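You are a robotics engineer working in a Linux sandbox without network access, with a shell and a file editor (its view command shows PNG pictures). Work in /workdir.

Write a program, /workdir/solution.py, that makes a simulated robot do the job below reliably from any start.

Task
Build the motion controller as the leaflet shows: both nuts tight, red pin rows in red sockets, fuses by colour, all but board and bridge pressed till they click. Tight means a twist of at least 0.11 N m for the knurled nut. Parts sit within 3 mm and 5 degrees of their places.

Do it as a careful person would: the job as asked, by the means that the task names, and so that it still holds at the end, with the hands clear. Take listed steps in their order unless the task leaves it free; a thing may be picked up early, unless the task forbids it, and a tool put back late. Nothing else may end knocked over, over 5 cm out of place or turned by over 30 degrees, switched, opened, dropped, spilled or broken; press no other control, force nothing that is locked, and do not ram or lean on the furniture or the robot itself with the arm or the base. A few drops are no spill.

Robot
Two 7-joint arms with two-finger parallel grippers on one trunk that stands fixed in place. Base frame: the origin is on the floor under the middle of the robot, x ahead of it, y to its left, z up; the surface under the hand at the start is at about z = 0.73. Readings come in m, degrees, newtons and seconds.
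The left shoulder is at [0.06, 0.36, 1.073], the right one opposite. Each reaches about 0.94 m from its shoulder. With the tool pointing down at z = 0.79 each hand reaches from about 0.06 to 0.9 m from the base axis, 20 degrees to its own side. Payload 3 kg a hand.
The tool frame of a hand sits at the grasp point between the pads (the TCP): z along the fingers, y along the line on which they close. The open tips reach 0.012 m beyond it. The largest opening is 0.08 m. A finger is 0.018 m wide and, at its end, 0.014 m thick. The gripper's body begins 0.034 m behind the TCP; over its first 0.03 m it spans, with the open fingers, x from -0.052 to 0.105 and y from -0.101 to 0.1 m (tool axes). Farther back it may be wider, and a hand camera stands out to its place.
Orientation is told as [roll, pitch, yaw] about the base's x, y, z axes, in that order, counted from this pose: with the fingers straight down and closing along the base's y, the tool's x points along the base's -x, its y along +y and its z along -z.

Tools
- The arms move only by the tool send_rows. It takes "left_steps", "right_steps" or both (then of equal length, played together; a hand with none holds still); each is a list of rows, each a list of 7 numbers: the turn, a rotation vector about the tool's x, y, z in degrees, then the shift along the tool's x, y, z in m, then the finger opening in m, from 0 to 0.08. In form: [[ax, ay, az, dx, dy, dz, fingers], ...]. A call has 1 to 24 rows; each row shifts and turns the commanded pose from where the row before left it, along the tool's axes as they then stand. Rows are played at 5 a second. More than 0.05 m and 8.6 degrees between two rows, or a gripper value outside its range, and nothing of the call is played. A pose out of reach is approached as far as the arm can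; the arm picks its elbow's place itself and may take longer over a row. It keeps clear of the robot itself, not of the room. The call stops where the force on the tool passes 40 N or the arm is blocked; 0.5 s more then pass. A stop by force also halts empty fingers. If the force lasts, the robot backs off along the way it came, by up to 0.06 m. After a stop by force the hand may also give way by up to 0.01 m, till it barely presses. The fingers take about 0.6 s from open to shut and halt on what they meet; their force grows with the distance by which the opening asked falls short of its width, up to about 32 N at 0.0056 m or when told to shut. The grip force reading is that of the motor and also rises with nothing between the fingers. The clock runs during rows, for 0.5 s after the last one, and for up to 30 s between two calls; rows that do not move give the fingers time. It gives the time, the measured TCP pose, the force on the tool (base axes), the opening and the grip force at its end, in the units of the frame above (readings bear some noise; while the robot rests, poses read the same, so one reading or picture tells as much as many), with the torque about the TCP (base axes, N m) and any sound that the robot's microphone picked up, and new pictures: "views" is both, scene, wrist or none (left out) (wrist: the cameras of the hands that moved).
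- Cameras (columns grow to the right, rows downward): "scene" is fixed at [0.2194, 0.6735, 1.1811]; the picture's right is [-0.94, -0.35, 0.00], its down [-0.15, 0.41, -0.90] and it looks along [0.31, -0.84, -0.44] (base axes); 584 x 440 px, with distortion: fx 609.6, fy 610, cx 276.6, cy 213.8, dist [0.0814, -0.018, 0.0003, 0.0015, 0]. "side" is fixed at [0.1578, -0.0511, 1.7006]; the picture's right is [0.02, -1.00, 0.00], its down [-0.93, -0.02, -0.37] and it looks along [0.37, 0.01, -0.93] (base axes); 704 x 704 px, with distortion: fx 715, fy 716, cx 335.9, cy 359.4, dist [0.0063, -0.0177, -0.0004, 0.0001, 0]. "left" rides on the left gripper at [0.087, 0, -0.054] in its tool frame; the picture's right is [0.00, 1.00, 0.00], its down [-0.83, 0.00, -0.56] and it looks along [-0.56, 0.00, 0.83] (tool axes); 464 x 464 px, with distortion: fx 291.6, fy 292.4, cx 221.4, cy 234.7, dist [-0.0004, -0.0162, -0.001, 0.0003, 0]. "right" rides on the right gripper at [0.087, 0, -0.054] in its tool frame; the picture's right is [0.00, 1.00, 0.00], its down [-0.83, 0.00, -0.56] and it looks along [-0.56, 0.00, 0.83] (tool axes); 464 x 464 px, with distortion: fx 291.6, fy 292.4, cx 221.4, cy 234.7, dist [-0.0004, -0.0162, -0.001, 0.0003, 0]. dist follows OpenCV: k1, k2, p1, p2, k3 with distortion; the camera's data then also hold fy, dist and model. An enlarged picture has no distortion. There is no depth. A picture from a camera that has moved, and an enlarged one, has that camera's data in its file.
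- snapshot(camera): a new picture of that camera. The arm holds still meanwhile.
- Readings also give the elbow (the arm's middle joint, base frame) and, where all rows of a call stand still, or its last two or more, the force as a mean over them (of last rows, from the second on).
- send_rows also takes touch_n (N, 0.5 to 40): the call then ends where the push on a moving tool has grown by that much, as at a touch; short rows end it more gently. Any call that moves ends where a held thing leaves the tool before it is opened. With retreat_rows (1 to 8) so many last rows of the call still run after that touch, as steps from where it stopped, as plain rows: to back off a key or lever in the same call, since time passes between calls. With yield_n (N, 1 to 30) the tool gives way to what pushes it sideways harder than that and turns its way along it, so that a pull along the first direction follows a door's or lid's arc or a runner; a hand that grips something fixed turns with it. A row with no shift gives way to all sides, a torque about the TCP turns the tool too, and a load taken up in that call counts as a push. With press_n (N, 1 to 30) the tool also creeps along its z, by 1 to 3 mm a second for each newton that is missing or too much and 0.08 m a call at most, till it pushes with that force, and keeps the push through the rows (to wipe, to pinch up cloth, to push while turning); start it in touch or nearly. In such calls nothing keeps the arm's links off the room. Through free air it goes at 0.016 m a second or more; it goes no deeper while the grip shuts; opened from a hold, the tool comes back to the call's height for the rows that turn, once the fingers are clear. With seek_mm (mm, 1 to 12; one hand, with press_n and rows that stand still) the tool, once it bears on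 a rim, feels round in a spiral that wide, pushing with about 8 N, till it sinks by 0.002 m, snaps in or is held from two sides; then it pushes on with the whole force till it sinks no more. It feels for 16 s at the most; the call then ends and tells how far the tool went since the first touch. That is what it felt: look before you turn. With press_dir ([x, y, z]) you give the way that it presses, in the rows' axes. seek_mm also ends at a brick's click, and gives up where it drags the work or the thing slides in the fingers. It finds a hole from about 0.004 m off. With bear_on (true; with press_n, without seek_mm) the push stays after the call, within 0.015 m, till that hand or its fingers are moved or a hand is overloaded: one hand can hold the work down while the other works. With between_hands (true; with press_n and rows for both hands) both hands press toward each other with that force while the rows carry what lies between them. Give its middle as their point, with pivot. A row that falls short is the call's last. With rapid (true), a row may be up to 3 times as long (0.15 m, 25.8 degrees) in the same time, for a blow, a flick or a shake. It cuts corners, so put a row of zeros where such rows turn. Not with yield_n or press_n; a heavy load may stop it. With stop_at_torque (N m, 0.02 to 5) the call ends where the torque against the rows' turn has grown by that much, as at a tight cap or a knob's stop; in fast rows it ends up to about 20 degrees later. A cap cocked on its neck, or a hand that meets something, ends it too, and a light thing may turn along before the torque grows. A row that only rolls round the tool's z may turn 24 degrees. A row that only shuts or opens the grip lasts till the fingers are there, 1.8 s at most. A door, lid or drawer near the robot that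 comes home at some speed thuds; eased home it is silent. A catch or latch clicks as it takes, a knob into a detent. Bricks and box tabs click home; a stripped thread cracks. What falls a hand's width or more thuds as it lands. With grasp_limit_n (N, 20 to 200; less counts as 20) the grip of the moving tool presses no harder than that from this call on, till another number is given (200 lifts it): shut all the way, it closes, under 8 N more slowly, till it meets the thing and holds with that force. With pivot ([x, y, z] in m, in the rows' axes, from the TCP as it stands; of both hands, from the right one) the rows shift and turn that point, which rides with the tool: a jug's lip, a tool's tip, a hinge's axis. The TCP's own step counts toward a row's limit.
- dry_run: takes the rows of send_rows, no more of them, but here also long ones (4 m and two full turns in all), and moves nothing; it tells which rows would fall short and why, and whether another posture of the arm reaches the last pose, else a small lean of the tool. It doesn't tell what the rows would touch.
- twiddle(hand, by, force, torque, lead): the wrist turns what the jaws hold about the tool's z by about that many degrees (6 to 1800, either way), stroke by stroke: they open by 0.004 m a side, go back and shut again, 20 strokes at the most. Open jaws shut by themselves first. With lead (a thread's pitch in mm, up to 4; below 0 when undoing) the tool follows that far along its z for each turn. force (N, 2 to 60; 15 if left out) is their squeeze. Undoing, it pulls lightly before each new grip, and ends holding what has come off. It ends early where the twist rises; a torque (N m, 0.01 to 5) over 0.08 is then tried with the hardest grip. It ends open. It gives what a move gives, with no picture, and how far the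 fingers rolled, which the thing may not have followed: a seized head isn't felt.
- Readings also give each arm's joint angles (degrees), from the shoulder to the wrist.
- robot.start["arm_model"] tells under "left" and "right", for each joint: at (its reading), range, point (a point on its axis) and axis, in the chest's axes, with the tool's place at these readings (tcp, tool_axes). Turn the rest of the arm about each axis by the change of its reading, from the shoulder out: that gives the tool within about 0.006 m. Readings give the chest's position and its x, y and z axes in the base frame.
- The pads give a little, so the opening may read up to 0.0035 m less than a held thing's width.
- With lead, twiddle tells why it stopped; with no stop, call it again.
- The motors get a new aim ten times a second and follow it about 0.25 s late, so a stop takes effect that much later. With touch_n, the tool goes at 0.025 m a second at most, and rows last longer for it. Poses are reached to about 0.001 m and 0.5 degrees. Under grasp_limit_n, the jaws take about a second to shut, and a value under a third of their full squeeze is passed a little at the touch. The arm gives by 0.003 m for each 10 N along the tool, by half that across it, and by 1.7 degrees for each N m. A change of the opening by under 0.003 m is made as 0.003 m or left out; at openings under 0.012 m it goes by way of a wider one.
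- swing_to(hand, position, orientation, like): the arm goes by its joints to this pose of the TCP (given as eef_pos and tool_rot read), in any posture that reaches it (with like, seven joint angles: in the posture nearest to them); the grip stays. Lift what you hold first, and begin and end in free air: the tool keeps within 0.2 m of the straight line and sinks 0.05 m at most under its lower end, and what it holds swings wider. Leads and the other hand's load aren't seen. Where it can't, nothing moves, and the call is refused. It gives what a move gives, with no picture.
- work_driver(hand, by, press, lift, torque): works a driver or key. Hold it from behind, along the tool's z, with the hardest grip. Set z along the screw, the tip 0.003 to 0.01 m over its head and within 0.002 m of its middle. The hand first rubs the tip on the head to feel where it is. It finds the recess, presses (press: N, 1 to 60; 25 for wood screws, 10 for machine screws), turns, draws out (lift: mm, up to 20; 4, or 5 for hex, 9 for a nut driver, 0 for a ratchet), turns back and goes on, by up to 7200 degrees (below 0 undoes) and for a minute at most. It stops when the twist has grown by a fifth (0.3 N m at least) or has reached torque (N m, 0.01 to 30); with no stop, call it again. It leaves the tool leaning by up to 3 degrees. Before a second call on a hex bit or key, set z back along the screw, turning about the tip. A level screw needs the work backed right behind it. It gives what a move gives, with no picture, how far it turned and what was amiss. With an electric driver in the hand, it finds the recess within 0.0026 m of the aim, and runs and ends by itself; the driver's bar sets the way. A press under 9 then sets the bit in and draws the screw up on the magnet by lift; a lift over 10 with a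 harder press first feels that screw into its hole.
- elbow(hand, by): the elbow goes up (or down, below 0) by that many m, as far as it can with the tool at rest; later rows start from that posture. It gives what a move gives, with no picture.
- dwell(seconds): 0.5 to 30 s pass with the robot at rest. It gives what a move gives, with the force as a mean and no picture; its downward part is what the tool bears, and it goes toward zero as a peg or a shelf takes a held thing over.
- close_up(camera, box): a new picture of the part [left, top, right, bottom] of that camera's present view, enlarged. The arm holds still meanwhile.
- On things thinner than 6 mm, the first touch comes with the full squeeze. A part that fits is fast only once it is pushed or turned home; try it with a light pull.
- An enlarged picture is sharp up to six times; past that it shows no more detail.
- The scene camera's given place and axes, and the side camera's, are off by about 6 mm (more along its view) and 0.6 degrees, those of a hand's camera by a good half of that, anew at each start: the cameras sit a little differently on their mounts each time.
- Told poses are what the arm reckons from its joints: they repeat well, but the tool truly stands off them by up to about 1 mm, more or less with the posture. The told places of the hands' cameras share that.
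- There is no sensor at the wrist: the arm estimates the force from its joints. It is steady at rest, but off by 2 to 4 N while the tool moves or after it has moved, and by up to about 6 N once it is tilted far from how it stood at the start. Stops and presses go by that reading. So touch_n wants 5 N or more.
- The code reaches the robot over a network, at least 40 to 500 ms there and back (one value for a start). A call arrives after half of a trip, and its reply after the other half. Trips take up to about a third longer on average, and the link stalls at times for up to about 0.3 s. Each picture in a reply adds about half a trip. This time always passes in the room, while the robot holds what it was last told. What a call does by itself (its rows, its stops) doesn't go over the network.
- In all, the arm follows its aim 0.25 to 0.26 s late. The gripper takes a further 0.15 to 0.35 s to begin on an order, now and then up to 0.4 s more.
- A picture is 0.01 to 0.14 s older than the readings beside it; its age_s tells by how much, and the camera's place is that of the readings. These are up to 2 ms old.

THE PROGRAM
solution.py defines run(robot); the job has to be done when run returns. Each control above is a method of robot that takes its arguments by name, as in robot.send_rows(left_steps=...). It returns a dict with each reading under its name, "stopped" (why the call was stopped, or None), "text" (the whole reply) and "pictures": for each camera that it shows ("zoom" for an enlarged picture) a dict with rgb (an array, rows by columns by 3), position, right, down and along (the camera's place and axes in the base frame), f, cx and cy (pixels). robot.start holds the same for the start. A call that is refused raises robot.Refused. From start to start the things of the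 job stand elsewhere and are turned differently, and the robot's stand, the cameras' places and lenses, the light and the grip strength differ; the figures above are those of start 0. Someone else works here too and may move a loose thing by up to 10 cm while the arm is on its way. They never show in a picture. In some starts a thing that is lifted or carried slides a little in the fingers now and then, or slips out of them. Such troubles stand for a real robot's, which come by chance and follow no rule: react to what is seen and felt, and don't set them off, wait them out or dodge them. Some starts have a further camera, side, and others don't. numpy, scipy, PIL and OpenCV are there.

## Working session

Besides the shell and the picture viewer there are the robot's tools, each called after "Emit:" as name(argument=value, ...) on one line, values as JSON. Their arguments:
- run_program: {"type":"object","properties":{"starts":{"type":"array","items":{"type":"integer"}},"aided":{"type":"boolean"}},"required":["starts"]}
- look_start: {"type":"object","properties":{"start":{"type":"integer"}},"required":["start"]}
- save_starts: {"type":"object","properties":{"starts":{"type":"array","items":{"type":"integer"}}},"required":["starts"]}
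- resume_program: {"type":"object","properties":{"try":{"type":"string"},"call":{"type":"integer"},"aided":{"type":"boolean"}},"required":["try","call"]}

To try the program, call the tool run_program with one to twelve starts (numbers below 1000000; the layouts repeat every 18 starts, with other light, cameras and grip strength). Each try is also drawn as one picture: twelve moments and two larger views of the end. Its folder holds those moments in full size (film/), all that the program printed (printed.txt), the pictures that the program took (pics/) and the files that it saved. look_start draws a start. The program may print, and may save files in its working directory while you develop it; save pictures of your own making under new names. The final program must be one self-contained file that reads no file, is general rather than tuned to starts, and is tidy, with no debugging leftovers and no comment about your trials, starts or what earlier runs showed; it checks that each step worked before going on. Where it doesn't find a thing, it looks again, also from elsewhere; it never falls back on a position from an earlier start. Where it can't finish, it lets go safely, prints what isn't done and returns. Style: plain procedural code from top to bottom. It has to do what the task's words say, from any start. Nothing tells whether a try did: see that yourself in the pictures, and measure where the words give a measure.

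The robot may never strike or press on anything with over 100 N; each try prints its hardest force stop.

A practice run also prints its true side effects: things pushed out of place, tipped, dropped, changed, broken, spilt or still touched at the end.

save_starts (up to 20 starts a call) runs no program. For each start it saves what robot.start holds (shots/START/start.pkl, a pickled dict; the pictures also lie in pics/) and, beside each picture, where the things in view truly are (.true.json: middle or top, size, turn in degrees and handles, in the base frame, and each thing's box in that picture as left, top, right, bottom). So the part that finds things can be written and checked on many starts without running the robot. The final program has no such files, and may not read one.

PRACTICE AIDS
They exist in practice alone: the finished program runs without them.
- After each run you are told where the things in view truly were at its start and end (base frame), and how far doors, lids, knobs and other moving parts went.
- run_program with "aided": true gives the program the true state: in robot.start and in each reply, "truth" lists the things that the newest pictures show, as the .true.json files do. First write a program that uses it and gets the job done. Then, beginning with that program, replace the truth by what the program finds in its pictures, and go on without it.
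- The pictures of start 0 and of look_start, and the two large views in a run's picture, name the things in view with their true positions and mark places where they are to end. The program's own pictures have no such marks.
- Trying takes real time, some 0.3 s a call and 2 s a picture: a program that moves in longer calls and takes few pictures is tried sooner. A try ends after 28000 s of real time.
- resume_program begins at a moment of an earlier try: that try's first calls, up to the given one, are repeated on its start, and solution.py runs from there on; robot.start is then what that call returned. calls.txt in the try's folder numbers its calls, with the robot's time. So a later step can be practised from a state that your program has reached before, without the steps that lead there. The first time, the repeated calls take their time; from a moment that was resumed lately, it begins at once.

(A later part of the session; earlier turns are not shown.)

```bash
cd /workdir && cat src/d_parts.py src/e_motion.py src/f_look.py
```

```text
# ---------------------------------------------------------------------------------------------
# The parts. Seen from the front of the finished controller, x is to the right, y to the back and
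# z up; a part's origin lies in the face on which it is seated.
# ---------------------------------------------------------------------------------------------

STUDS = ((-81, -4), (81, -4))
POST_PINS = ((-99, 30), (99, 30))
DRIVER_SOCKETS = [(x, 31) for x in range(-60, 61, 24)]
FUSE_SOCKETS = {"red": (-50, -4), "blue": (-26, -4), "yellow": (30, -4)}
BLOCK_SOCKETS = ((-56, -39), (-29, -39), (-2, -39))
RADIO_SOCKET = (44, -37)
RACK_HOLDERS = (-49, 0, 49)


def module(colour, row, pins):
    """A small circuit board on a red and a black row of pins."""
    length = pins * 2.54 + 0.05
    pieces = [cuboid(colour, 0, 0, 2.5, 4.1, 2 * row + 3, length, 0.24)]
    for x, shade in ((-row, "red"), (row, "black")):
        pieces += [cuboid(shade, x, 0, 0, 2.5, 2.8, length, 0.22), cuboid(shade, x, 0, 4.1, 5.1, 2.8, length, 0.22)]
        pieces += [turned("brass", x, 2.54 * (pin - pins / 2 + 0.5), ((-6, 0.42), (0, 0.42)), 4)
                   for pin in range(pins)]
    return pieces


def socket_pair(x, y, row, length):
    return [cuboid("red", x - row, y, 1.6, 10.1, 5.5, length), cuboid("black", x + row, y, 1.6, 10.1, 5.5, length)]


def finger_pair(opening):
    def tip(inner, outer):
        return np.array([(side * x, y, z) for side in (-1, 1) for y in (inner, outer)
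                         for x, z in ((8.25, -6.2), (8.25, 9.5), (6.3, 11.5))])

    shank = np.array([(side * x, y, z) for side in (-1, 1)
                      for x, y, z in ((9, 8.2, -6.2), (9, 15.7, -6.2), (10.4, 17.5, -22.5),
                                      (10.4, 25.3, -22.5))])
    return make_model([(colour, (points + (0, opening / MM / 2, 0)) * (1, side, 1)) for side in (-1, 1)
                       for colour, points in (("black", tip(0, 9.9)), ("any", tip(9.9, 14.9)), ("any", shank))])


VENTS = [turned("black", x, y, ((-0.1, 2), (0.02, 2)), 8) for x in range(-60, 61, 8) for y in range(-32, 33, 8)]
SHAPES = {
    "power supply": [cuboid("grey", 0, 0, -32, 0, 214.2, 113.7, 0.8), cuboid("black", 65, -60, -24, -12, 64, 7)]
    + [turned("brass", x, y, ((0, 5.5), (8, 5.5)), 6) for x in (-81, 81) for y in (-44, -4, 43)]
    + [turned("any", x, y, ((8, 2), (18.3, 2), (20, 1)), 12) for x, y in STUDS]
    + [turned("any", 81, 43, ((8, 1.9), (13.5, 1.9), (16.5, 0.6)), 12)]
    + [turned("any", x, y, ((0, 3), (10.3, 3), (12.3, 1.7)), 12) for x, y in POST_PINS] + VENTS,
    "board": [plate("navy", 0, 1.6, 180, 104, 4), cuboid("any", 2.5, -3, 1.6, 23.5, 18.9, 15.9),
              cuboid("black", 56, -3, 1.6, 2.9, 14, 14)]
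    + [spot("any", x, y, 1.6, 2.55) for x, y in STUDS + ((81, 43),)]
    + sum((socket_pair(x, y, 6.35, 22.8) for x, y in DRIVER_SOCKETS), socket_pair(*RADIO_SOCKET, 10.2, 17.6))
    + [cuboid(colour, x, y, 1.6, 10.6, 20.6, 7) for colour, (x, y) in FUSE_SOCKETS.items()]
    + [cuboid("green", x, y, 1.6, 11.1, 18.3, 11.3) for x, y in BLOCK_SOCKETS],
    "bridge": [plate("orange", 0, 7, 214, 48.2, 5), spot("any", 0, 0, 7, 18)]
    + [piece for side in (-1, 1) for piece in (
        cuboid("orange", side * 22.75, 0, 7, 13, 1.6, 47.1), cuboid("orange", 0, side * 22.75, 7, 13, 43.9, 1.6),
        spot("any", side * 48, 0, 7, 13), spot("any", side * 99, 0, 7, 3.6))],
    "rack": [plate("black", 0, 2.5, 132, 28, 4)] + [cuboid("black", x, 0, 2.5, 10, 21, 7) for x in RACK_HOLDERS],
    "fan": [plate("black", 0, 20, 40, 40, 3.2), spot("grey", 0, 0, 20, 8)],
    "driver": module("purple", 6.35, 8) + [cuboid("purple", 0, 0, 4.1, 6.5, 9.6, 14.85, 0.24)]
    + [cuboid("purple", x, 0, 6.5, 17.5, 1.3, 14.85, 0.24) for x in (-4.15, -1.38, 1.38, 4.15)],
    "radio": module("black", 10.2, 6) + [cuboid("grey", 0, 0, 4.1, 10.4, 15.3, 12.9, 0.2)],
    "block": [cuboid("green", 0, 0, 0, 15, 17, 13, 0.64), cuboid("green", 0, 0, -7.9, 0, 13.6, 6.8, 0.5)]
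    + [spot("any", x, 0, 15.1, 2.83) for x in (-4.2, 4.2)],
    "nut": [turned("brass", 0, 0, ((4, 8.9), (14, 8.9))), turned("brass", 0, 0, ((0, 6.4), (4, 6.4))),
            spot("any", 0, 0, 14, 3.25), spot("any", 0, 0, 0.08, 3.25)],
    "post": [turned("grey", 0, 0, ((0, 7.2), (49, 7.2))), turned("grey", 0, 0, ((49, 3), (57.5, 3), (59.3, 1.9)))],
    **{colour + " fuse": [cuboid(colour, 0, 0, 0, 11, 18.4, 4.65, 0.3), cuboid(colour, 0, 0, 11, 13, 19.15, 5.5, 0.3)]
       + [cuboid("grey", x, 0, -6.5, 0, 5.1, 0.7) for x in (-4.7, 4.7)] for colour in FUSE_SOCKETS},
}
MODELS = {kind: make_model(pieces) for kind, pieces in SHAPES.items()}
LARGE = ("power supply", "board", "bridge", "rack", "controller")


def bulk(kind):
    """The room that a part takes up: its pieces if it is large, else one box."""
    low, high = MODELS[kind]["low"] / MM, MODELS[kind]["high"] / MM
    if kind in ("nut", "post"):
        radius = high[0, 0]
        return np.vstack([placed(turn("z", angle), lump((-radius, -radius / 2.4, 0), (radius, radius / 2.4, high[0, 2])))
                          for angle in (0, 45, 90, 135)] + [lump(low[-1], high[-1])])
    if kind in LARGE:
        return np.vstack([lump(one, two) for one, two in zip(low, high) if two[2] - one[2] > 0.5])
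    return lump(low.min(0), high.max(0))


BULK = {kind: bulk(kind) for kind in MODELS}
# How many there are of each kind and the colour by which it is found, in the order of the search.
KINDS = {"board": (1, "navy"), "power supply": (1, "grey"), "bridge": (1, "orange"),
         "driver": (6, "purple"), "block": (3, "green"), "red fuse": (1, "red"), "blue fuse": (1, "blue"),
         "yellow fuse": (1, "yellow"), "rack": (1, "black"), "fan": (1, "black"), "nut": (2, "brass"),
         "post": (2, "grey"), "radio": (1, "grey")}
FUSES = [colour + " fuse" for colour in FUSE_SOCKETS]
# The turn about its z after which a part is the same again, and how it lies when loose.
SYMMETRY = {"nut": 15, "post": 15, "fan": 90, "bridge": 180, "rack": 180, **dict.fromkeys(FUSES, 180)}
LYING = {"driver": turn("y", 103) @ turn("z", 180), "block": turn("x", 90), **dict.fromkeys(FUSES, turn("x", 88))}
# The steps of the leaflet, in their order: the part and its seat on the power supply.
STEPS = [(kind, pose(np.array(seat) * MM)) for kind, seat in (
    ("board", (0, 0, 8)), *(("nut", (x, y, 9.6)) for x, y in STUDS),
    *(("driver", (x, y, 18.1)) for x, y in DRIVER_SOCKETS),
    *((colour + " fuse", (x, y, 18.6)) for colour, (x, y) in FUSE_SOCKETS.items()),
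    *(("block", (x, y, 19.1)) for x, y in BLOCK_SOCKETS), ("radio", (*RADIO_SOCKET, 18.1)),
    *(("post", (x, y, 0)) for x, y in POST_PINS), ("bridge", (0, 30, 49)), ("fan", (0, 30, 56)))]


def twins(kind):
    """The turns about its z that leave a part as it was."""
    return [turn("z", angle) for angle in range(0, 360, SYMMETRY.get(kind, 360))]


def ways_to_lie(kind):
    """The turns in which a part can come to rest on the table, the most upright first."""
    faces = ConvexHull(MODELS[kind]["corners"]).equations
    middle = middle_of(MODELS[kind])
    found = []
    for face in faces[np.argsort(faces[:, 2])]:
        lying = pose(rotation=Rotation.align_vectors([(0, 0, -1)], [face[:3]])[0].as_matrix())
        foot = middle - face[:3] * (face[:3] @ middle + face[3]) + 0.6 * MM * SIGNS[::2] * (1, 1, 0) @ lying[:3, :3]
        if ((foot @ faces[:, :3].T + faces[:, 3] < 1e-7).all()
                and all((one @ twin)[2, :3] @ lying[2, :3] < 0.98 for one in found for twin in twins(kind))):
            found.append(lying)
    return found[:1] if kind in LARGE else found


WAYS_TO_LIE = {kind: ways_to_lie(kind) for kind in MODELS}
RACK_SEATS = [shift(x * MM, 0, 11.7 * MM) for x in RACK_HOLDERS]


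# ---------------------------------------------------------------------------------------------
# Moving the arms
# ---------------------------------------------------------------------------------------------

WIDEST = 0.08
LINK_MARGINS = np.array([15] * 9 + [5] * 2) * MM
TRUNK = np.vstack([lump((-300, -600, 0), (175, 600, 745)), lump((-300, -120, 0), (100, 120, 1200))])
TABLE = lump((0, -2000, 0), (2000, 2000, 730))
PARKED = {"right": hand_pose((0.42, -0.37, 1.05)), "left": hand_pose((0.42, 0.40, 1.05))}


def reading(hand, name):
    return np.array(state["reply"][f"{hand}_{name}"])


def told_pose(hand):
    rotation = Rotation.from_euler("xyz", reading(hand, "tool_rot"), degrees=True).as_matrix()
    return pose(reading(hand, "eef_pos"), rotation) @ FINGERS_DOWN


def posture(hand):
    return (reading(hand, "joint angles") - JOINT_ZERO) * JOINT_SIGN


def settle(hand, reply, target=None):
    """Takes in a reply; says whether the hand has come to its target."""
    state["reply"] = reply
    state["heard"] += str(reply.get("heard", ""))
    arm = arms[hand]
    arm["at"] = told_pose(hand) @ arm["bias"]
    if target is None or reply["stopped"]:
        return False
    distance, angle = apart(arm["at"], target)
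    if distance > 3 * MM or angle > 1.5:
        return False
    arm["at"] = target
    return True


def rows_between(start, target, opening, step):
    distance, angle = apart(start, target)
    count = int(max(1, np.ceil(distance / step), np.ceil(angle / min(8.0, step * 400))))
    way = to_vector(inverse(start) @ target) / count
    return [[*np.degrees(way[3:]), *Rotation.from_rotvec(-row * way[3:]).apply(way[:3]), opening]
            for row in range(count)]


def slide(hand, *targets, step=0.03, touch_n=None):
    """Moves the tool in straight lines through the targets; says whether it got to the last."""
    arm = arms[hand]
    rows = []
    for start, target in zip((arm["at"], *targets), targets):
        rows += rows_between(start, target, arm["opening"], step)
    for first in range(0, len(rows), 24):
        reply = state["robot"].send_rows(**{hand + "_steps": np.array(rows[first:first + 24]).tolist()},
                                         **(dict(touch_n=touch_n) if touch_n else {}))
        if reply["stopped"]:
            break
    return settle(hand, reply, targets[-1])


def set_fingers(hand, opening):
    """Opens or shuts the fingers; gives the gap that they have come to."""
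    arm = arms[hand]
    arm["opening"] = float(np.clip(opening, 0, WIDEST))
    row = [0.0] * 6 + [arm["opening"]]
    settle(hand, state["robot"].send_rows(**{hand + "_steps": [row]}), arm["at"])
    return float(reading(hand, "finger_gap"))


def padded(lumps, margin):
    return lumps + np.r_[np.zeros(15), margin]


def tool_lumps(opening, kind=None, held=None):
    """The hand, and the part that it holds, each with the margin that it needs."""
    lumps = [finger_lumps(opening), padded(PALM, 3 * MM)]
    return np.vstack(lumps + ([] if kind is None else [placed(held, BULK[kind])]))


def present_tool(hand):
    arm = arms[hand]
    gap = max(float(reading(hand, "finger_gap")), arm["opening"])
    return tool_lumps(gap, arm["thing"]["kind"], arm["held"]) if arm["thing"] else tool_lumps(gap)


def present_arm(hand):
    return arm_lumps(hand, posture(hand), present_tool(hand))


PARKED_ANGLES = {hand: min(all_postures(hand, PARKED[hand]), key=strain) for hand in HANDS}
PARKED_ARM = {hand: padded(arm_lumps(hand, PARKED_ANGLES[hand], tool_lumps(WIDEST)), 10 * MM) for hand in HANDS}


def obstacles(*skipped):
    """The room and the things that stand in it."""
    skipped += tuple(arm["thing"] for arm in arms.values())
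    return np.vstack([state["room"]] + [placed(thing["pose"], BULK[thing["kind"]]) for thing in things
                                        if all(thing is not one for one in skipped)])


def ceiling(around):
    """The height of the tallest thing on the table."""
    return np.max(corners_of(around[len(state["room"]):])[:, 2], initial=state["table"])


def headroom(tool, lumps, around):
    """By how much the tool has to rise to be well above all the things on the table."""
    return ceiling(around) + 0.017 - corners_of(placed(tool, lumps))[:, 2].min()


def airspace():
    return np.vstack([state["room"], lump((200, -700, 0), (950, 450, ceiling(obstacles()) / MM))])


def arm_room(hand, angles, around):
    """The clearance of the arm's links, beyond the margin that they need."""
    lumps = arm_lumps(hand, angles, np.zeros((0, 16)))
    lumps[..., 15] += LINK_MARGINS
    return np.minimum(clearance(lumps[..., 2:, :], around, 0.03), clearance(lumps[..., 3:, :], TRUNK, 0.03))


def good_postures(hand, tool, around, near=None):
    """The postures for a pose of the tool in which the links are clear, with their costs, best first."""
    found = all_postures(hand, tool)
    cost = strain(found) + (0 if near is None else (((found - near) / 150) ** 2).sum(1))
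    order = np.argsort(cost)
    order = np.r_[order[:10], order[10::1 + len(order) // 60]]
    if not len(order):
        return found, cost
    room = arm_room(hand, found[order], around)
    cost = cost[order] + np.maximum(1 - room / 0.03, 0)
    keep = np.argsort(cost)
    keep = keep[room[keep] > 0]
    return found[order][keep], cost[keep]


def follow(hand, angles, tool):
    """The posture to which the arm comes when its tool goes a short way; None if it can't."""
    found = () if angles is None else all_postures(hand, tool)
    change = np.abs(found - angles).max(1) if len(found) else [np.inf]
    return found[np.argmin(((found - angles) ** 2).sum(1))] if np.min(change) < 45 else None


def swing_is_clear(hand, start, end, around, tool):
    sweep = np.abs(end - start).max()
    share = np.linspace(0, 1, int(sweep / 2) + 4)
    path = start + share[:, None] * (end - start)
    places = tool_pose(hand, path)
    points = places[:, :3, 3]
    if (points[:, 2].min() < min(points[0, 2], points[-1, 2]) - 0.04
            or np.linalg.norm(points - points[0] - share[:, None] * (points[-1] - points[0]), axis=1).max() > 0.17):
        return False
    room = clearance(placed(places, tool), around, 0.03)
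    allowed = np.minimum(room[0] + share * sweep * 0.2 * MM, room[-1] + (1 - share) * sweep * 0.2 * MM) - MM
    if (room < np.minimum(allowed, 0.012)).any():
        return False
    room = arm_room(hand, path, around)
    return room.min() >= min(room[0] - MM, room[-1] - MM, 0)


def is_clear(hand, angles, around, tool, margin=0.0):
    return (arm_room(hand, angles, around) > min(margin, 0)
            and clearance(placed(tool_pose(hand, angles), tool), around, 0.03) > margin)


def find_path(hand, end, around):
    """Postures through which the arm can swing to the last one."""
    start, tool = posture(hand), present_tool(hand)
    if swing_is_clear(hand, start, end, around, tool):
        return [end]
    first, last = tool_pose(hand, start), tool_pose(hand, end)
    stops = [follow(hand, angles, raised(place, height) @ shift(z=-back))
             for angles, place in ((start, first), (end, last)) for height, back in ((0.05, 0), (0.1, 0.03), (0, 0.08))]
    for share in (0.5, 0.25, 0.75):
        between = start + share * (end - start)
        for offset in ((0, 0, 0.07), (-0.06, 0, 0.14), (-0.12, 0, 0.2), (0, 0.1, 0.1), (0, -0.1, 0.1)):
            stops.append(follow(hand, between, pose(offset) @ tool_pose(hand, between)))
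    stops += [np.r_[PARKED_ANGLES[hand][:6], roll] for roll in (start[6], (start[6] + end[6]) / 2, end[6])]
    stops = [stop for stop in stops if stop is not None and is_clear(hand, stop, around, tool, 0.012)]
    leaving = [stop for stop in stops if swing_is_clear(hand, start, stop, around, tool)]
    coming = [stop for stop in stops if swing_is_clear(hand, stop, end, around, tool)]
    paths = [[one, end] if one is two else [one, two, end] for one in leaving for two in coming]
    for path in sorted(paths, key=lambda path: np.abs(np.diff([start] + path, axis=0)).max(1).sum() + 40 * len(path)):
        if len(path) == 2 or swing_is_clear(hand, path[0], path[1], around, tool):
            return path
    return None


def swing(hand, target, angles=None):
    """Takes the hand through free air to the target; the other arm makes way if it has to."""
    other = OTHER[hand]
    rise = headroom(arms[hand]["at"], present_tool(hand), obstacles())
    if rise > 5 * MM:
        slide(hand, raised(arms[hand]["at"], rise))
    fixed = airspace()
    if angles is None:
        choice = good_postures(hand, target, np.vstack([fixed, PARKED_ARM[other]]), posture(hand))[0]
        if not len(choice):
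            raise Trouble(f"the {hand} arm can't reach its place")
        angles = choice[0]
    around = np.vstack([fixed, padded(present_arm(other), 5 * MM)])
    clear = is_clear(hand, angles, around, present_tool(hand), -3 * MM)
    path = find_path(hand, angles, around) if clear else None
    if path is None and not (is_parked(other) or arms[other]["thing"] or target is PARKED[hand]):
        park(other)
        return swing(hand, target, angles)
    if path is None:
        raise Trouble(f"the {hand} arm has no free way")
    for stop in path:
        place = target if stop is angles else tool_pose(hand, stop)
        orientation = Rotation.from_matrix((place @ FINGERS_DOWN)[:3, :3]).as_euler("xyz", degrees=True)
        try:
            reply = state["robot"].swing_to(hand=hand, position=place[:3, 3].tolist(), orientation=orientation.tolist(),
                                            like=(stop * JOINT_SIGN + JOINT_ZERO).tolist())
        except state["robot"].Refused as refusal:
            raise Trouble(f"a swing of the {hand} arm was refused: {refusal}")
        if not settle(hand, reply, place) and (reply["stopped"] or apart(arms[hand]["at"], place)[0] > 0.01):
            raise Trouble(f"the {hand} arm was stopped on its way: {reply['stopped']}")


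def is_parked(hand):
    return np.abs(posture(hand) - PARKED_ANGLES[hand]).max() < 15 and apart(arms[hand]["at"], PARKED[hand])[0] < 0.02


def park(hand):
    if not is_parked(hand):
        swing(hand, PARKED[hand], PARKED_ANGLES[hand])


# ---------------------------------------------------------------------------------------------
# The hand cameras
# ---------------------------------------------------------------------------------------------

MOUNT = pose((0.087, 0, -0.054), np.c_[(0, 1, 0), unit(np.array([-0.8269, 0, -0.5623])),
                                       unit(np.array([-0.5623, 0, 0.8269]))])


def camera_pose(shot):
    left, _, right = np.linalg.svd(np.c_[shot["right"], shot["down"], shot["along"]])
    return pose(shot["position"], left @ right)


def whole_view(hand, tool=None):
    """What the hand's camera covers, without a picture."""
    arm = arms[hand]
    return dict(arm["lens"], pose=(arm["at"] if tool is None else tool) @ arm["mount"])


def take_picture(hand, box):
    arm = arms[hand]
    shot = state["robot"].close_up(camera=hand, box=[int(side) for side in box])["pictures"]["zoom"]
    arm["at"] = camera_pose(shot) @ inverse(MOUNT)
    arm["bias"] = inverse(told_pose(hand)) @ arm["at"]
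    return develop(shot, arm["at"] @ arm["mount"], arm["gains"])


def look_at(hand, points, margin=0.005):
    """An enlarged picture that holds the points, as far as the camera sees them."""
    view = whole_view(hand)
    full = view["size"]
    depth = np.maximum(moved(inverse(view["pose"]), points)[:, 2:], 0.03)
    pixels = np.clip(project(view, points), 0, full)
    low = np.maximum(pixels - margin * view["f"] / depth, 0).min(0)
    high = np.minimum(pixels + margin * view["f"] / depth, full).max(0)
    size = int(np.clip((high - low).max(), full / 6, full))
    corner = np.clip((low + high - size) / 2, 0, full - size).astype(int)
    return take_picture(hand, (*corner, *(corner + size)))


def outline(kind, place):
    model = MODELS[kind]
    return moved(place, np.where(SIGNS < 0, model["low"].min(0), model["high"].max(0)))


def fingers_seen(hand):
    return finger_pair(float(reading(hand, "finger_gap"))), arms[hand]["at"]


def calibrate(hand):
    """Finds how the camera really sits on the hand, from where it sees the open fingers."""
    arm = arms[hand]
    fingers = fingers_seen(hand)[0]
    picture = dict(take_picture(hand, (0, 0, arm["lens"]["size"], arm["lens"]["size"])), pose=MOUNT)
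    way = unit(MOUNT[:3, 3])
    guesses = best_matches(picture, fingers, [pose(way * depth * MM) for depth in range(-9, 10, 3)], 0.009,
                           normal=way, detail=200)
    slack = (6, 6, 6, 0.3, 0.3, 0.3)
    place, share = max((fit_pose([picture], fingers, guess, slack, windows=(8, 6, 4, 3, 2, 1.5))
                        for _, _, guess in guesses), key=lambda fit: fit[1])
    if share < 0.45:
        return False
    arm["mount"] = inverse(place) @ MOUNT
    pads = [moved(arm["at"], np.where(SIGNS < 0, fingers["low"][piece], fingers["high"][piece])) for piece in (0, 3)]
    pictures = [dict(look_at(hand, pad, 0.008), pose=MOUNT) for pad in pads]
    place, share = fit_pose(pictures, fingers, place, slack, windows=(5, 4, 3, 2, 1.5))
    arm["mount"] = inverse(place) @ MOUNT
    return True


def begin(robot):
    cv2.setNumThreads(1)
    state.update(robot=robot, reply=robot.start, table=0.73, room=TABLE, heard="", tried=[])
    things.clear()
    for hand, arm in arms.items():
        shot = robot.start["pictures"][hand]
        arm.update(at=told_pose(hand), bias=np.eye(4), opening=WIDEST, thing=None, held=None, mount=MOUNT,
                   gains=wood_gains(shot["rgb"]),
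                   lens=dict(f=shot["f"], centre=np.array([shot["cx"], shot["cy"]]), size=len(shot["rgb"])))


def viewpoint(eye, yaw, pitch):
    """The pose of the tool that has its camera at this place."""
    place = hand_pose((0, 0, 0), yaw, pitch)
    return pose(np.array(eye) - moved(place, MOUNT[:3, 3])) @ place
```

```bash
cd /workdir && cat src/g_survey.py src/i_measure.py
```

```text
# ---------------------------------------------------------------------------------------------
# Finding the things on the table
# ---------------------------------------------------------------------------------------------

def resting(kind, point, lying):
    """The pose of a part that is turned like this and rests on the table with its middle over the point."""
    model = MODELS[kind]
    middle = moved(lying, middle_of(model))
    lowest = moved(lying, model["corners"])[:, 2].min()
    return shift(point[0] - middle[0], point[1] - middle[1], state["table"] - lowest) @ lying


def rest_poses(kind, point, lying):
    repeat = SYMMETRY.get(kind, 360) if abs(lying[2, 2]) > 0.99 else 360
    return [resting(kind, point, turn("z", yaw) @ lying) for yaw in range(0, repeat, 6 if kind in LARGE else 15)]


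def centre_of(kind, place):
    return moved(place, middle_of(MODELS[kind]))


def size_of(kind):
    return np.linalg.norm(MODELS[kind]["high"].max(0) - MODELS[kind]["low"].min(0))


def cover(pictures, points, margin):
    """Takes what the points enclose, with a margin, out of the search in these pictures."""
    for picture in pictures:
        depth = moved(inverse(picture["pose"]), points)[:, 2]
        if depth.min() > 0.01:
            hull = cv2.convexHull(np.int32(np.clip(project(picture, points), -9999, 9999)))
            cv2.fillConvexPoly(picture["open"], hull, 0)
            cv2.polylines(picture["open"], [hull], True, 0, 1 + int(2 * margin * picture["f"] / depth.mean()))


def values_at(picture, plane, points):
    """The plane's values where the picture shows the points, and 0 elsewhere."""
    u, v = np.moveaxis(np.rint(project(picture, points)).astype(int), -1, 0)
    shown = (np.minimum(u, v) >= 0) & (np.maximum(u, v) < len(plane))
    return plane[v * shown, u * shown] * shown


def shown_share(picture, kind, place):
    return values_at(picture, picture["open"], outline(kind, place)).mean()


def table_shows(pictures, colour, xs, ys):
    """Where on a grid in the table's plane any of the pictures has this colour."""
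    points = np.stack(np.meshgrid(xs, ys, [state["table"]], indexing="ij"), -1)[:, :, 0]
    return np.max([values_at(picture, picture["shares"][COLOURS.index(colour)] * picture["open"], points)
                   for picture in pictures], 0) > 127


def find_wall(pictures):
    """The wall beside the table's right edge, as a lump."""
    xs, ys = np.arange(0.42, 0.8, 0.02), np.arange(-0.9, -0.3, 0.002)
    edge = ys[ndimage.minimum_filter1d(table_shows(pictures, "wood", xs, ys), 9, origin=-4).argmax(1)]
    first, second = np.triu_indices(len(xs), 5)
    slope = np.median((edge[first] - edge[second]) / (xs[first] - xs[second]))
    foot = shift(0, np.median(edge - slope * xs)) @ turn("z", np.degrees(np.arctan(slope)))
    return placed(foot, lump((-500, -300, 0), (1500, -20, 2000)))


def find_leaflets(pictures):
    """What stands at the back of the table, as a row of lumps that lean like the leaflets."""
    xs, ys = np.arange(0.56, 1.1, 0.002), np.arange(-0.7, 0.7, 0.01)
    wood = table_shows(pictures, "wood", xs, ys).T
    begins = (table_shows(pictures, "grey", xs, ys).T & ~ndimage.maximum_filter1d(wood, 3, origin=-1)
              & (ndimage.uniform_filter1d(np.float32(wood), 41, origin=-20) < 0.3))
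    feet = ndimage.median_filter(np.where(begins.any(1), xs[begins.argmax(1)], xs[-1]), 9)
    feet = ndimage.grey_opening(feet, 11)
    return np.vstack([placed(shift(x, y, state["table"]) @ turn("y", 25.9), lump((0, -10, 0), (120, 10, 310), 3))
                      for x, y in zip(feet, ys)])


def patches(kind, pictures):
    """The middles of the patches that have the colour and about the size of this kind of thing."""
    found, size = [], size_of(kind)
    height = np.ptp(moved(LYING.get(kind, np.eye(4)), MODELS[kind]["corners"])[:, 2])
    for picture in pictures:
        whole = np.array([(0, 0), (picture["size"],) * 2])
        mask = np.uint8(evidence(picture, COLOURS.index(KINDS[kind][1]), *whole) > 0.1)
        mask = cv2.morphologyEx(mask, cv2.MORPH_CLOSE, np.ones((5, 5), np.uint8))
        _, _, boxes, middles = cv2.connectedComponentsWithStats(mask)
        for box, middle in zip(boxes[1:], middles[1:]):
            point = on_level(picture, middle, state["table"] + 0.65 * height)
            scale = moved(inverse(picture["pose"]), point)[2] / picture["f"]
            share = np.sqrt(box[4]) * scale / size
            if share > 0.1 and box[2:4].max() * scale < 2.5 * size:
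                found.append((-abs(share - 0.5), point))
    found = [point for _, point in sorted(found, key=lambda patch: -patch[0])]
    return [point for index, point in enumerate(found)
            if all(np.linalg.norm(point - earlier) > size / 4 for earlier in found[:index])]


def judge(kind, place, pictures, rim):
    """How well all the pictures that look there bear out a part at this pose."""
    size = size_of(kind)
    scores = [(shown_share(picture, kind, place), picture) for picture in pictures]
    scores = [(shown ** 2 * picture["f"], best_matches(picture, MODELS[kind], [place], 0.004 + size / 30, rim=rim))
              for shown, picture in scores if shown > (0.2 if size > 0.1 else 0.7)]
    scores = np.array([(weight, matches[0][1]) for weight, matches in scores] + [(30, 0)])
    return np.average(scores[:, 1], weights=scores[:, 0])


def search(kind, pictures, ways):
    """Where the pictures show things of this kind that lie in one of these ways: (score, pose), best first."""
    found, size, model = [], size_of(kind), MODELS[kind]
    vivid = KINDS[kind][1] not in ("grey", "black")
    rim = 0 if vivid else min(size / 9, 0.006)
    for point in patches(kind, pictures)[:8 if size > 0.2 else 30]:
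        poses = [place for lying in ways for place in rest_poses(kind, point, lying)]
        picture = max(pictures, key=lambda view: shown_share(view, kind, poses[0]) ** 3 * view["f"]
                      - 100 * np.linalg.norm(view["pose"][:3, 3] - point))
        for _, _, place in best_matches(picture, model, poses, size / 2, detail=90 if size > 0.1 else 36, rim=rim)[:1]:
            place, edges = fit_pose([picture], model, place, (size * 50, size * 50, 0.3, 0.3, 0.3, 5))
            colours = judge(kind, place, pictures, rim)
            found.append((np.sqrt(max(colours, 0) * max(edges - 0.25, 0.3 * vivid)), place))
    found.sort(key=lambda match: -match[0])
    centres = np.array([centre_of(kind, place) for _, place in found])
    return [match for index, match in enumerate(found)
            if (np.linalg.norm((centres[:index] - centres[index])[:, :2], axis=1) > 0.015).all()]


def overview(hand):
    """The camera's whole picture and two enlarged ones, with the robot itself left out of the search."""
    size = arms[hand]["lens"]["size"]
    part = int(0.58 * size)
    pictures = [take_picture(hand, box) for box in ((0, 0, size, size), (0, 0, part, part), (size - part, 0, size, part))]
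    pictures[0]["open"][int(0.96 * size):] = 0
    fingers = placed(arms[hand]["at"], finger_lumps(float(reading(hand, "finger_gap"))))
    for lumps in np.split(fingers, 2) + list(present_arm(OTHER[hand])[:, None]):
        cover(pictures, corners_of(lumps), 0.002)
    return pictures


def tour(offset):
    """Pictures of the whole table; the offset gives other points of view."""
    pictures = []
    for hand, columns in (("right", (-0.36, -0.10)), ("left", (0.18,))):
        park(OTHER[hand])
        rows = [(0.39, 20), (0.55, 0)]
        for y in columns:
            for x, pitch in rows:
                swing(hand, viewpoint((x + offset[0], y + offset[1], 1.13), 0, pitch))
                if arms[hand]["mount"] is MOUNT:
                    calibrate(hand)
                pictures += overview(hand)
            rows.reverse()
    return pictures


def cover_room(pictures):
    """Leaves the floor, the wall and the leaflets out of the search."""
    for picture in pictures:
        points = on_level(picture, np.indices(picture["open"].shape).T, state["table"])
        wall = state["wall"][0]
        beyond = ((points - wall[:3]) @ wall[3:12].reshape(3, 3))[..., 1] < wall[13] + 0.02
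        picture["open"][beyond | (points[..., 0] < 0.2)] = 0
    for one in state["leaflets"]:
        cover(pictures, corners_of(one[None]), 0.003)


def cover_things(pictures, *skipped):
    for thing in things:
        if all(thing is not one for one in skipped):
            cover(pictures, moved(thing["pose"], MODELS[thing["kind"]]["corners"]), 0.003)


def all_of(kind):
    return [thing for thing in things if thing["kind"] == kind]


def take_stock(pictures, kinds):
    """Adds the things of these kinds that are not yet known."""
    for kind in kinds:
        missing = KINDS[kind][0] - len(all_of(kind))
        for score, place in search(kind, pictures, [LYING.get(kind, np.eye(4))])[:missing] if missing else ():
            if score > 0.22:
                things.append(dict(kind=kind, pose=place, seated=False, lost=False))
                cover(pictures, moved(place, MODELS[kind]["corners"]), 0.003)


def survey():
    """Finds the wall, the leaflets and all the parts; looks again from elsewhere while any are missing."""
    for hand in HANDS:
        if arms[hand]["at"][2, 3] < 1.03:
            slide(hand, raised(arms[hand]["at"], 1.04 - arms[hand]["at"][2, 3]))
    for offset in ((0, 0), (0.03, 0.07), (-0.02, -0.05)):
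        pictures = tour(offset)
        state.update(wall=find_wall(pictures), leaflets=np.zeros((0, 16)))
        cover_room(pictures)
        cover_things(pictures)
        take_stock(pictures, ("board", "power supply"))
        state["leaflets"] = find_leaflets(pictures)
        state["room"] = np.vstack([TABLE, state["wall"], state["leaflets"]])
        cover_room(pictures)
        take_stock(pictures, KINDS)
        missing = [kind for kind, (count, _) in KINDS.items() if len(all_of(kind)) < count]
        if not missing:
            state["front"] = min(thing["pose"][0, 3] for thing in things) - 0.03
            return
    raise Trouble("not found: " + ", ".join(missing))


# ---------------------------------------------------------------------------------------------
# Measuring parts from near by
# ---------------------------------------------------------------------------------------------

SURE = 0.42


def joined():
    """The power supply and all that is seated on it."""
    return [thing for thing in things if thing["seated"] or thing["kind"] == "power supply"]


def scene_round(thing, hand):
    """What may hide the thing or lie behind it: the fingers and the things near it."""
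    centre = centre_of(thing["kind"], thing["pose"])
    own = joined() if thing["kind"] == "controller" else [thing]
    near = [other for other in things if all(other is not one for one in own) and not other["lost"]
            and np.linalg.norm(centre_of(other["kind"], other["pose"]) - centre)
            < 0.04 + (size_of(other["kind"]) + size_of(thing["kind"])) / 2]
    hands = [one for one in HANDS if one == hand or np.linalg.norm(arms[one]["at"][:3, 3] - centre) < 0.1]
    return [fingers_seen(one) for one in hands] + [(MODELS[other["kind"]], other["pose"]) for other in near]


def spun(kind, place, rotation):
    """The pose after a turn, given in the base frame, about the part's middle."""
    centre = centre_of(kind, place)
    return pose(centre) @ rotation @ pose(-centre) @ place


def identify(pictures, thing, hand, candidates, radius, slack, axes=None, normal=(0, 0, 1), tries=2):
    """The pose, at or near the first or another candidate, that fits the pictures best: (pose, score, merit)."""
    model, others = MODELS[thing["kind"]], scene_round(thing, hand)
    detail = 130 if thing["kind"] in LARGE else 50
    matches = best_matches(pictures[-1], model, candidates, radius, others, normal, detail)[:tries] if radius else []
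    fits = []
    for guess in candidates[:1] + [match[2] for match in matches]:
        place, edges = fit_pose(pictures, model, guess, slack, others, axes, windows=(8, 6, 4, 2.5, 1.5))
        colours = best_matches(pictures[-1], model, [place], 0, others, normal, detail)[0][1]
        fits.append((place, edges * np.clip(0.75 + colours, 0.4, 1), edges + colours / 2))
    return max(fits, key=lambda fit: fit[2])


def measure_loose(hand, thing, earlier=()):
    """The pose of a part that rests on the table, and the pictures; None if it isn't where it was."""
    kind, place = thing["kind"], thing["pose"]
    reach = 0.003 if earlier else 0.012
    pictures = [*earlier, look_at(hand, outline(kind, place), reach + 0.003)]
    round_part = SYMMETRY.get(kind) == 15 and abs(place[2, 2]) > 0.9
    turns = (0,) if earlier or round_part else (0, 2, -2, 4, -4, 6, -6, 8, -8) if kind in LARGE else range(0, 360, 10)
    candidates = [spun(kind, place, turn("z", angle)) for angle in turns]
    if kind not in (*SYMMETRY, *LARGE):
        candidates += [candidate @ HALF_TURN for candidate in candidates]
    place, score, _ = identify(pictures, thing, hand, candidates, reach, (3, 3, 0.5, 0.6, 0.6, 6))
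    return (place if score > SURE else None), pictures


def stand_over(point, height, yaw):
    """Takes a free hand to where its camera looks down at the point; gives the hand."""
    level = max(point[2] + height, ceiling(obstacles()) + 0.04)
    for back in (0.0, 0.05, 0.1):
        for hand in HANDS if point[1] < 0.05 else HANDS[::-1]:
            tool = hand_pose((point[0] - back, point[1], level), yaw)
            room = np.vstack([padded(airspace(), 5 * MM), PARKED_ARM[OTHER[hand]]])
            found = not arms[hand]["thing"] and access(hand, tool, WIDEST, room, [tool])
            if found:
                if arms[OTHER[hand]]["thing"]:
                    park(OTHER[hand])
                swing(hand, tool, found[1])
                if arms[hand]["opening"] < WIDEST:
                    set_fingers(hand, WIDEST)
                return hand
    raise Trouble("no hand can look at that place")


def measure_anew(thing, guess):
    """Looks from two sides at a part that may lie in any way near this pose; says whether it is there."""
    kind, centre = thing["kind"], centre_of(thing["kind"], guess)
    pictures = []
    for yaw in (-35, 35):
        hand = stand_over(centre, 0.2 if kind in LARGE else 0.07, yaw)
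        pictures.append(look_at(hand, outline(kind, guess), 0.012))
    groups = [[guess]] + [rest_poses(kind, centre, lying) for lying in WAYS_TO_LIE[kind]]
    if kind in FUSES:
        held = [rack["pose"] @ seat for rack in all_of("rack") for seat in RACK_SEATS]
        groups += [[place] for place in held if np.linalg.norm(place[:3, 3] - centre) < 0.025]
    before, thing["pose"] = thing["pose"], guess
    fits = [identify(pictures, thing, hand, group, 0.012, (3, 3, 3, 8, 8, 8)) for group in groups]
    place, score, _ = max(fits, key=lambda fit: fit[2])
    thing["pose"] = place if score > SURE else before
    return score > SURE


def find_again(thing):
    """Looks for a part that isn't as it was: where it should be, round about, and all over the table."""
    kind, centre = thing["kind"], centre_of(thing["kind"], thing["pose"])
    thing["lost"] = True
    for offset in (None, (0, 0), (0.03, 0.07)):
        pictures = tour(offset) if offset else [
            picture for yaw in (-20, 20) for picture in overview(stand_over(centre - (0.05, 0, 0), 0.24, yaw))]
        cover_room(pictures)
        cover_things(pictures, thing)
        guesses = [place for score, place in search(kind, pictures, WAYS_TO_LIE[kind])[:3] if score > 0.2]
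        for guess in guesses + ([] if offset else [thing["pose"]]):
            if measure_anew(thing, guess):
                thing["lost"] = False
                return
    raise Trouble(f"the {kind} can't be found")


def measure_held(hand, across=None):
    """Finds how the part sits in the fingers, with a picture from the side if there is one; says if it is there."""
    arm = arms[hand]
    thing = arm["thing"]
    picture = look_at(hand, outline(thing["kind"], arm["at"] @ arm["held"]), 0.008)
    tool = arm["at"]
    thing["pose"] = tool @ arm["held"]
    angles = (0, 3, -3) if thing["kind"] in LARGE else (0, 7, -7, 15, -15) + (25, -25, 35, -35, 50, -50) * bool(across)
    candidates = [spun(thing["kind"], thing["pose"], pose(rotation=(tool @ turn("y", angle) @ inverse(tool))[:3, :3]))
                  for angle in angles]
    if across:
        fit = identify([picture, across], thing, hand, candidates, 0.01, (3, 0.3, 3, 1, 8, 1), tool[:3, :3], tool[:3, 1])
    else:
        fit = identify([picture], thing, hand, candidates, 0.007, (0.5, 0.3, 3, 1, 4, 1), tool[:3, :3], tool[:3, 0])
    if fit[1] > SURE:
        thing["pose"], arm["held"] = fit[0], inverse(tool) @ fit[0]
    return fit[1] > SURE


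def look_across(hand):
    """The other hand's camera measures the held part from the side, against the fingers that hold it."""
    other, arm = OTHER[hand], arms[hand]
    thing = arm["thing"]
    views = [turn("z", side) @ shift(z=0.012) @ turn("x", 100) @ turn("z", roll) @ shift(z=-0.17) @ inverse(MOUNT)
             for side in (0, 180) for roll in range(0, 360, 30)]
    views = [view for view in views if clearance(placed(view, hand_lumps(WIDEST)), hand_lumps(0.04)) > 0.025]
    for view in sorted(views, key=lambda view: -view[2, 2]):
        meeting = find_meeting(hand, dict(pose=np.eye(4)), dict(pose=view @ shift(z=BACK)), surroundings())
        if meeting:
            break
    else:
        raise Trouble("the hands can't meet")
    swing(hand, meeting["place"], meeting["angles"][hand])
    swing(other, meeting["place"] @ view, meeting["angles"][other])
    fingers, tool = fingers_seen(hand)
    picture = look_at(other, np.vstack([outline(thing["kind"], tool @ arm["held"]), moved(tool, [(0, 0, -0.012)])]), 0.009)
    fits = [fit_pose([picture], fingers, tool @ shift(x * MM, 0, z * MM), (2, 1, 2, 0.3, 0.3, 0.3), axes=tool[:3, :3],
                     windows=(10, 6, 4, 2.5, 1.5)) for x in (-4, -2, 0, 2, 4) for z in (-4, -2, 0, 2, 4)]
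    seen, share = max(fits, key=lambda fit: fit[1])
    found = measure_held(hand, dict(picture, pose=tool @ inverse(seen) @ picture["pose"]) if share > 0.3 else None)
    park(other)
    if not found:
        raise Trouble(f"the {thing['kind']} is not seen in the hand")


def controller():
    """What has been built so far, as one thing."""
    supply, parts = all_of("power supply")[0], [thing for thing in things if thing["seated"]]
    pieces = SHAPES["power supply"][:-len(VENTS) if parts else None]
    pieces += [(colour, moved(inverse(supply["pose"]) @ thing["pose"], points * MM) / MM) for thing in parts
               for colour, points in SHAPES[thing["kind"]] if points[:, 2].max() > 0]
    if len(pieces) != len(MODELS.get("controller", dict(colour=()))["colour"]):
        MODELS["controller"] = make_model(pieces)
    return dict(kind="controller", pose=supply["pose"])


def move_controller(place):
    change = place @ inverse(all_of("power supply")[0]["pose"])
    for thing in joined():
        thing["pose"] = change @ thing["pose"]


def find_controller():
    """Finds the power supply, with what is on it, and which way round it stands: where it was, or round about."""
    for reach, height, spread in ((0.02, 0.17, 6), (0.11, 0.28, 30), (0.11, 0.24, 90)):
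        whole, pictures = controller(), []
        for aside in (0.05, -0.05):
            hand = stand_over(whole["pose"][:3, 3] + (-0.03, aside, 0), height, 0)
            pictures.append(look_at(hand, outline("controller", whole["pose"]), reach))
            candidates = [whole["pose"]] + [spun("controller", whole["pose"], turn("z", half + angle))
                                            for half in (0, 180) for angle in np.arange(-spread, spread + 1, 2)]
            place, score, _ = identify(pictures, whole, hand, candidates, reach, (3, 3, 1, 0.3, 0.3, 2), tries=4)
            if score > SURE:
                whole["pose"], reach, spread = place, 0.02, 2
        if score > SURE:
            return move_controller(place)
    raise Trouble("the power supply can't be found")


def measure_controller(hand, seat, reach):
    """Measures the controller again, with a closer look at a seat; says whether it is where it was."""
    whole = controller()
    pictures = [look_at(hand, outline("controller", whole["pose"]))]
    if reach < 0.002 and not (arms[hand]["thing"] and arms[hand]["thing"]["kind"] in LARGE):
        pictures.append(look_at(hand, moved(seat, SIGNS * (0.028, 0.028, 0.005))))
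    place, score, _ = identify(pictures[::-1], whole, hand, [whole["pose"]], reach, (2, 2, 1, 0.2, 0.2, 0.7))
    if score > SURE:
        move_controller(place)
    return score > SURE
```

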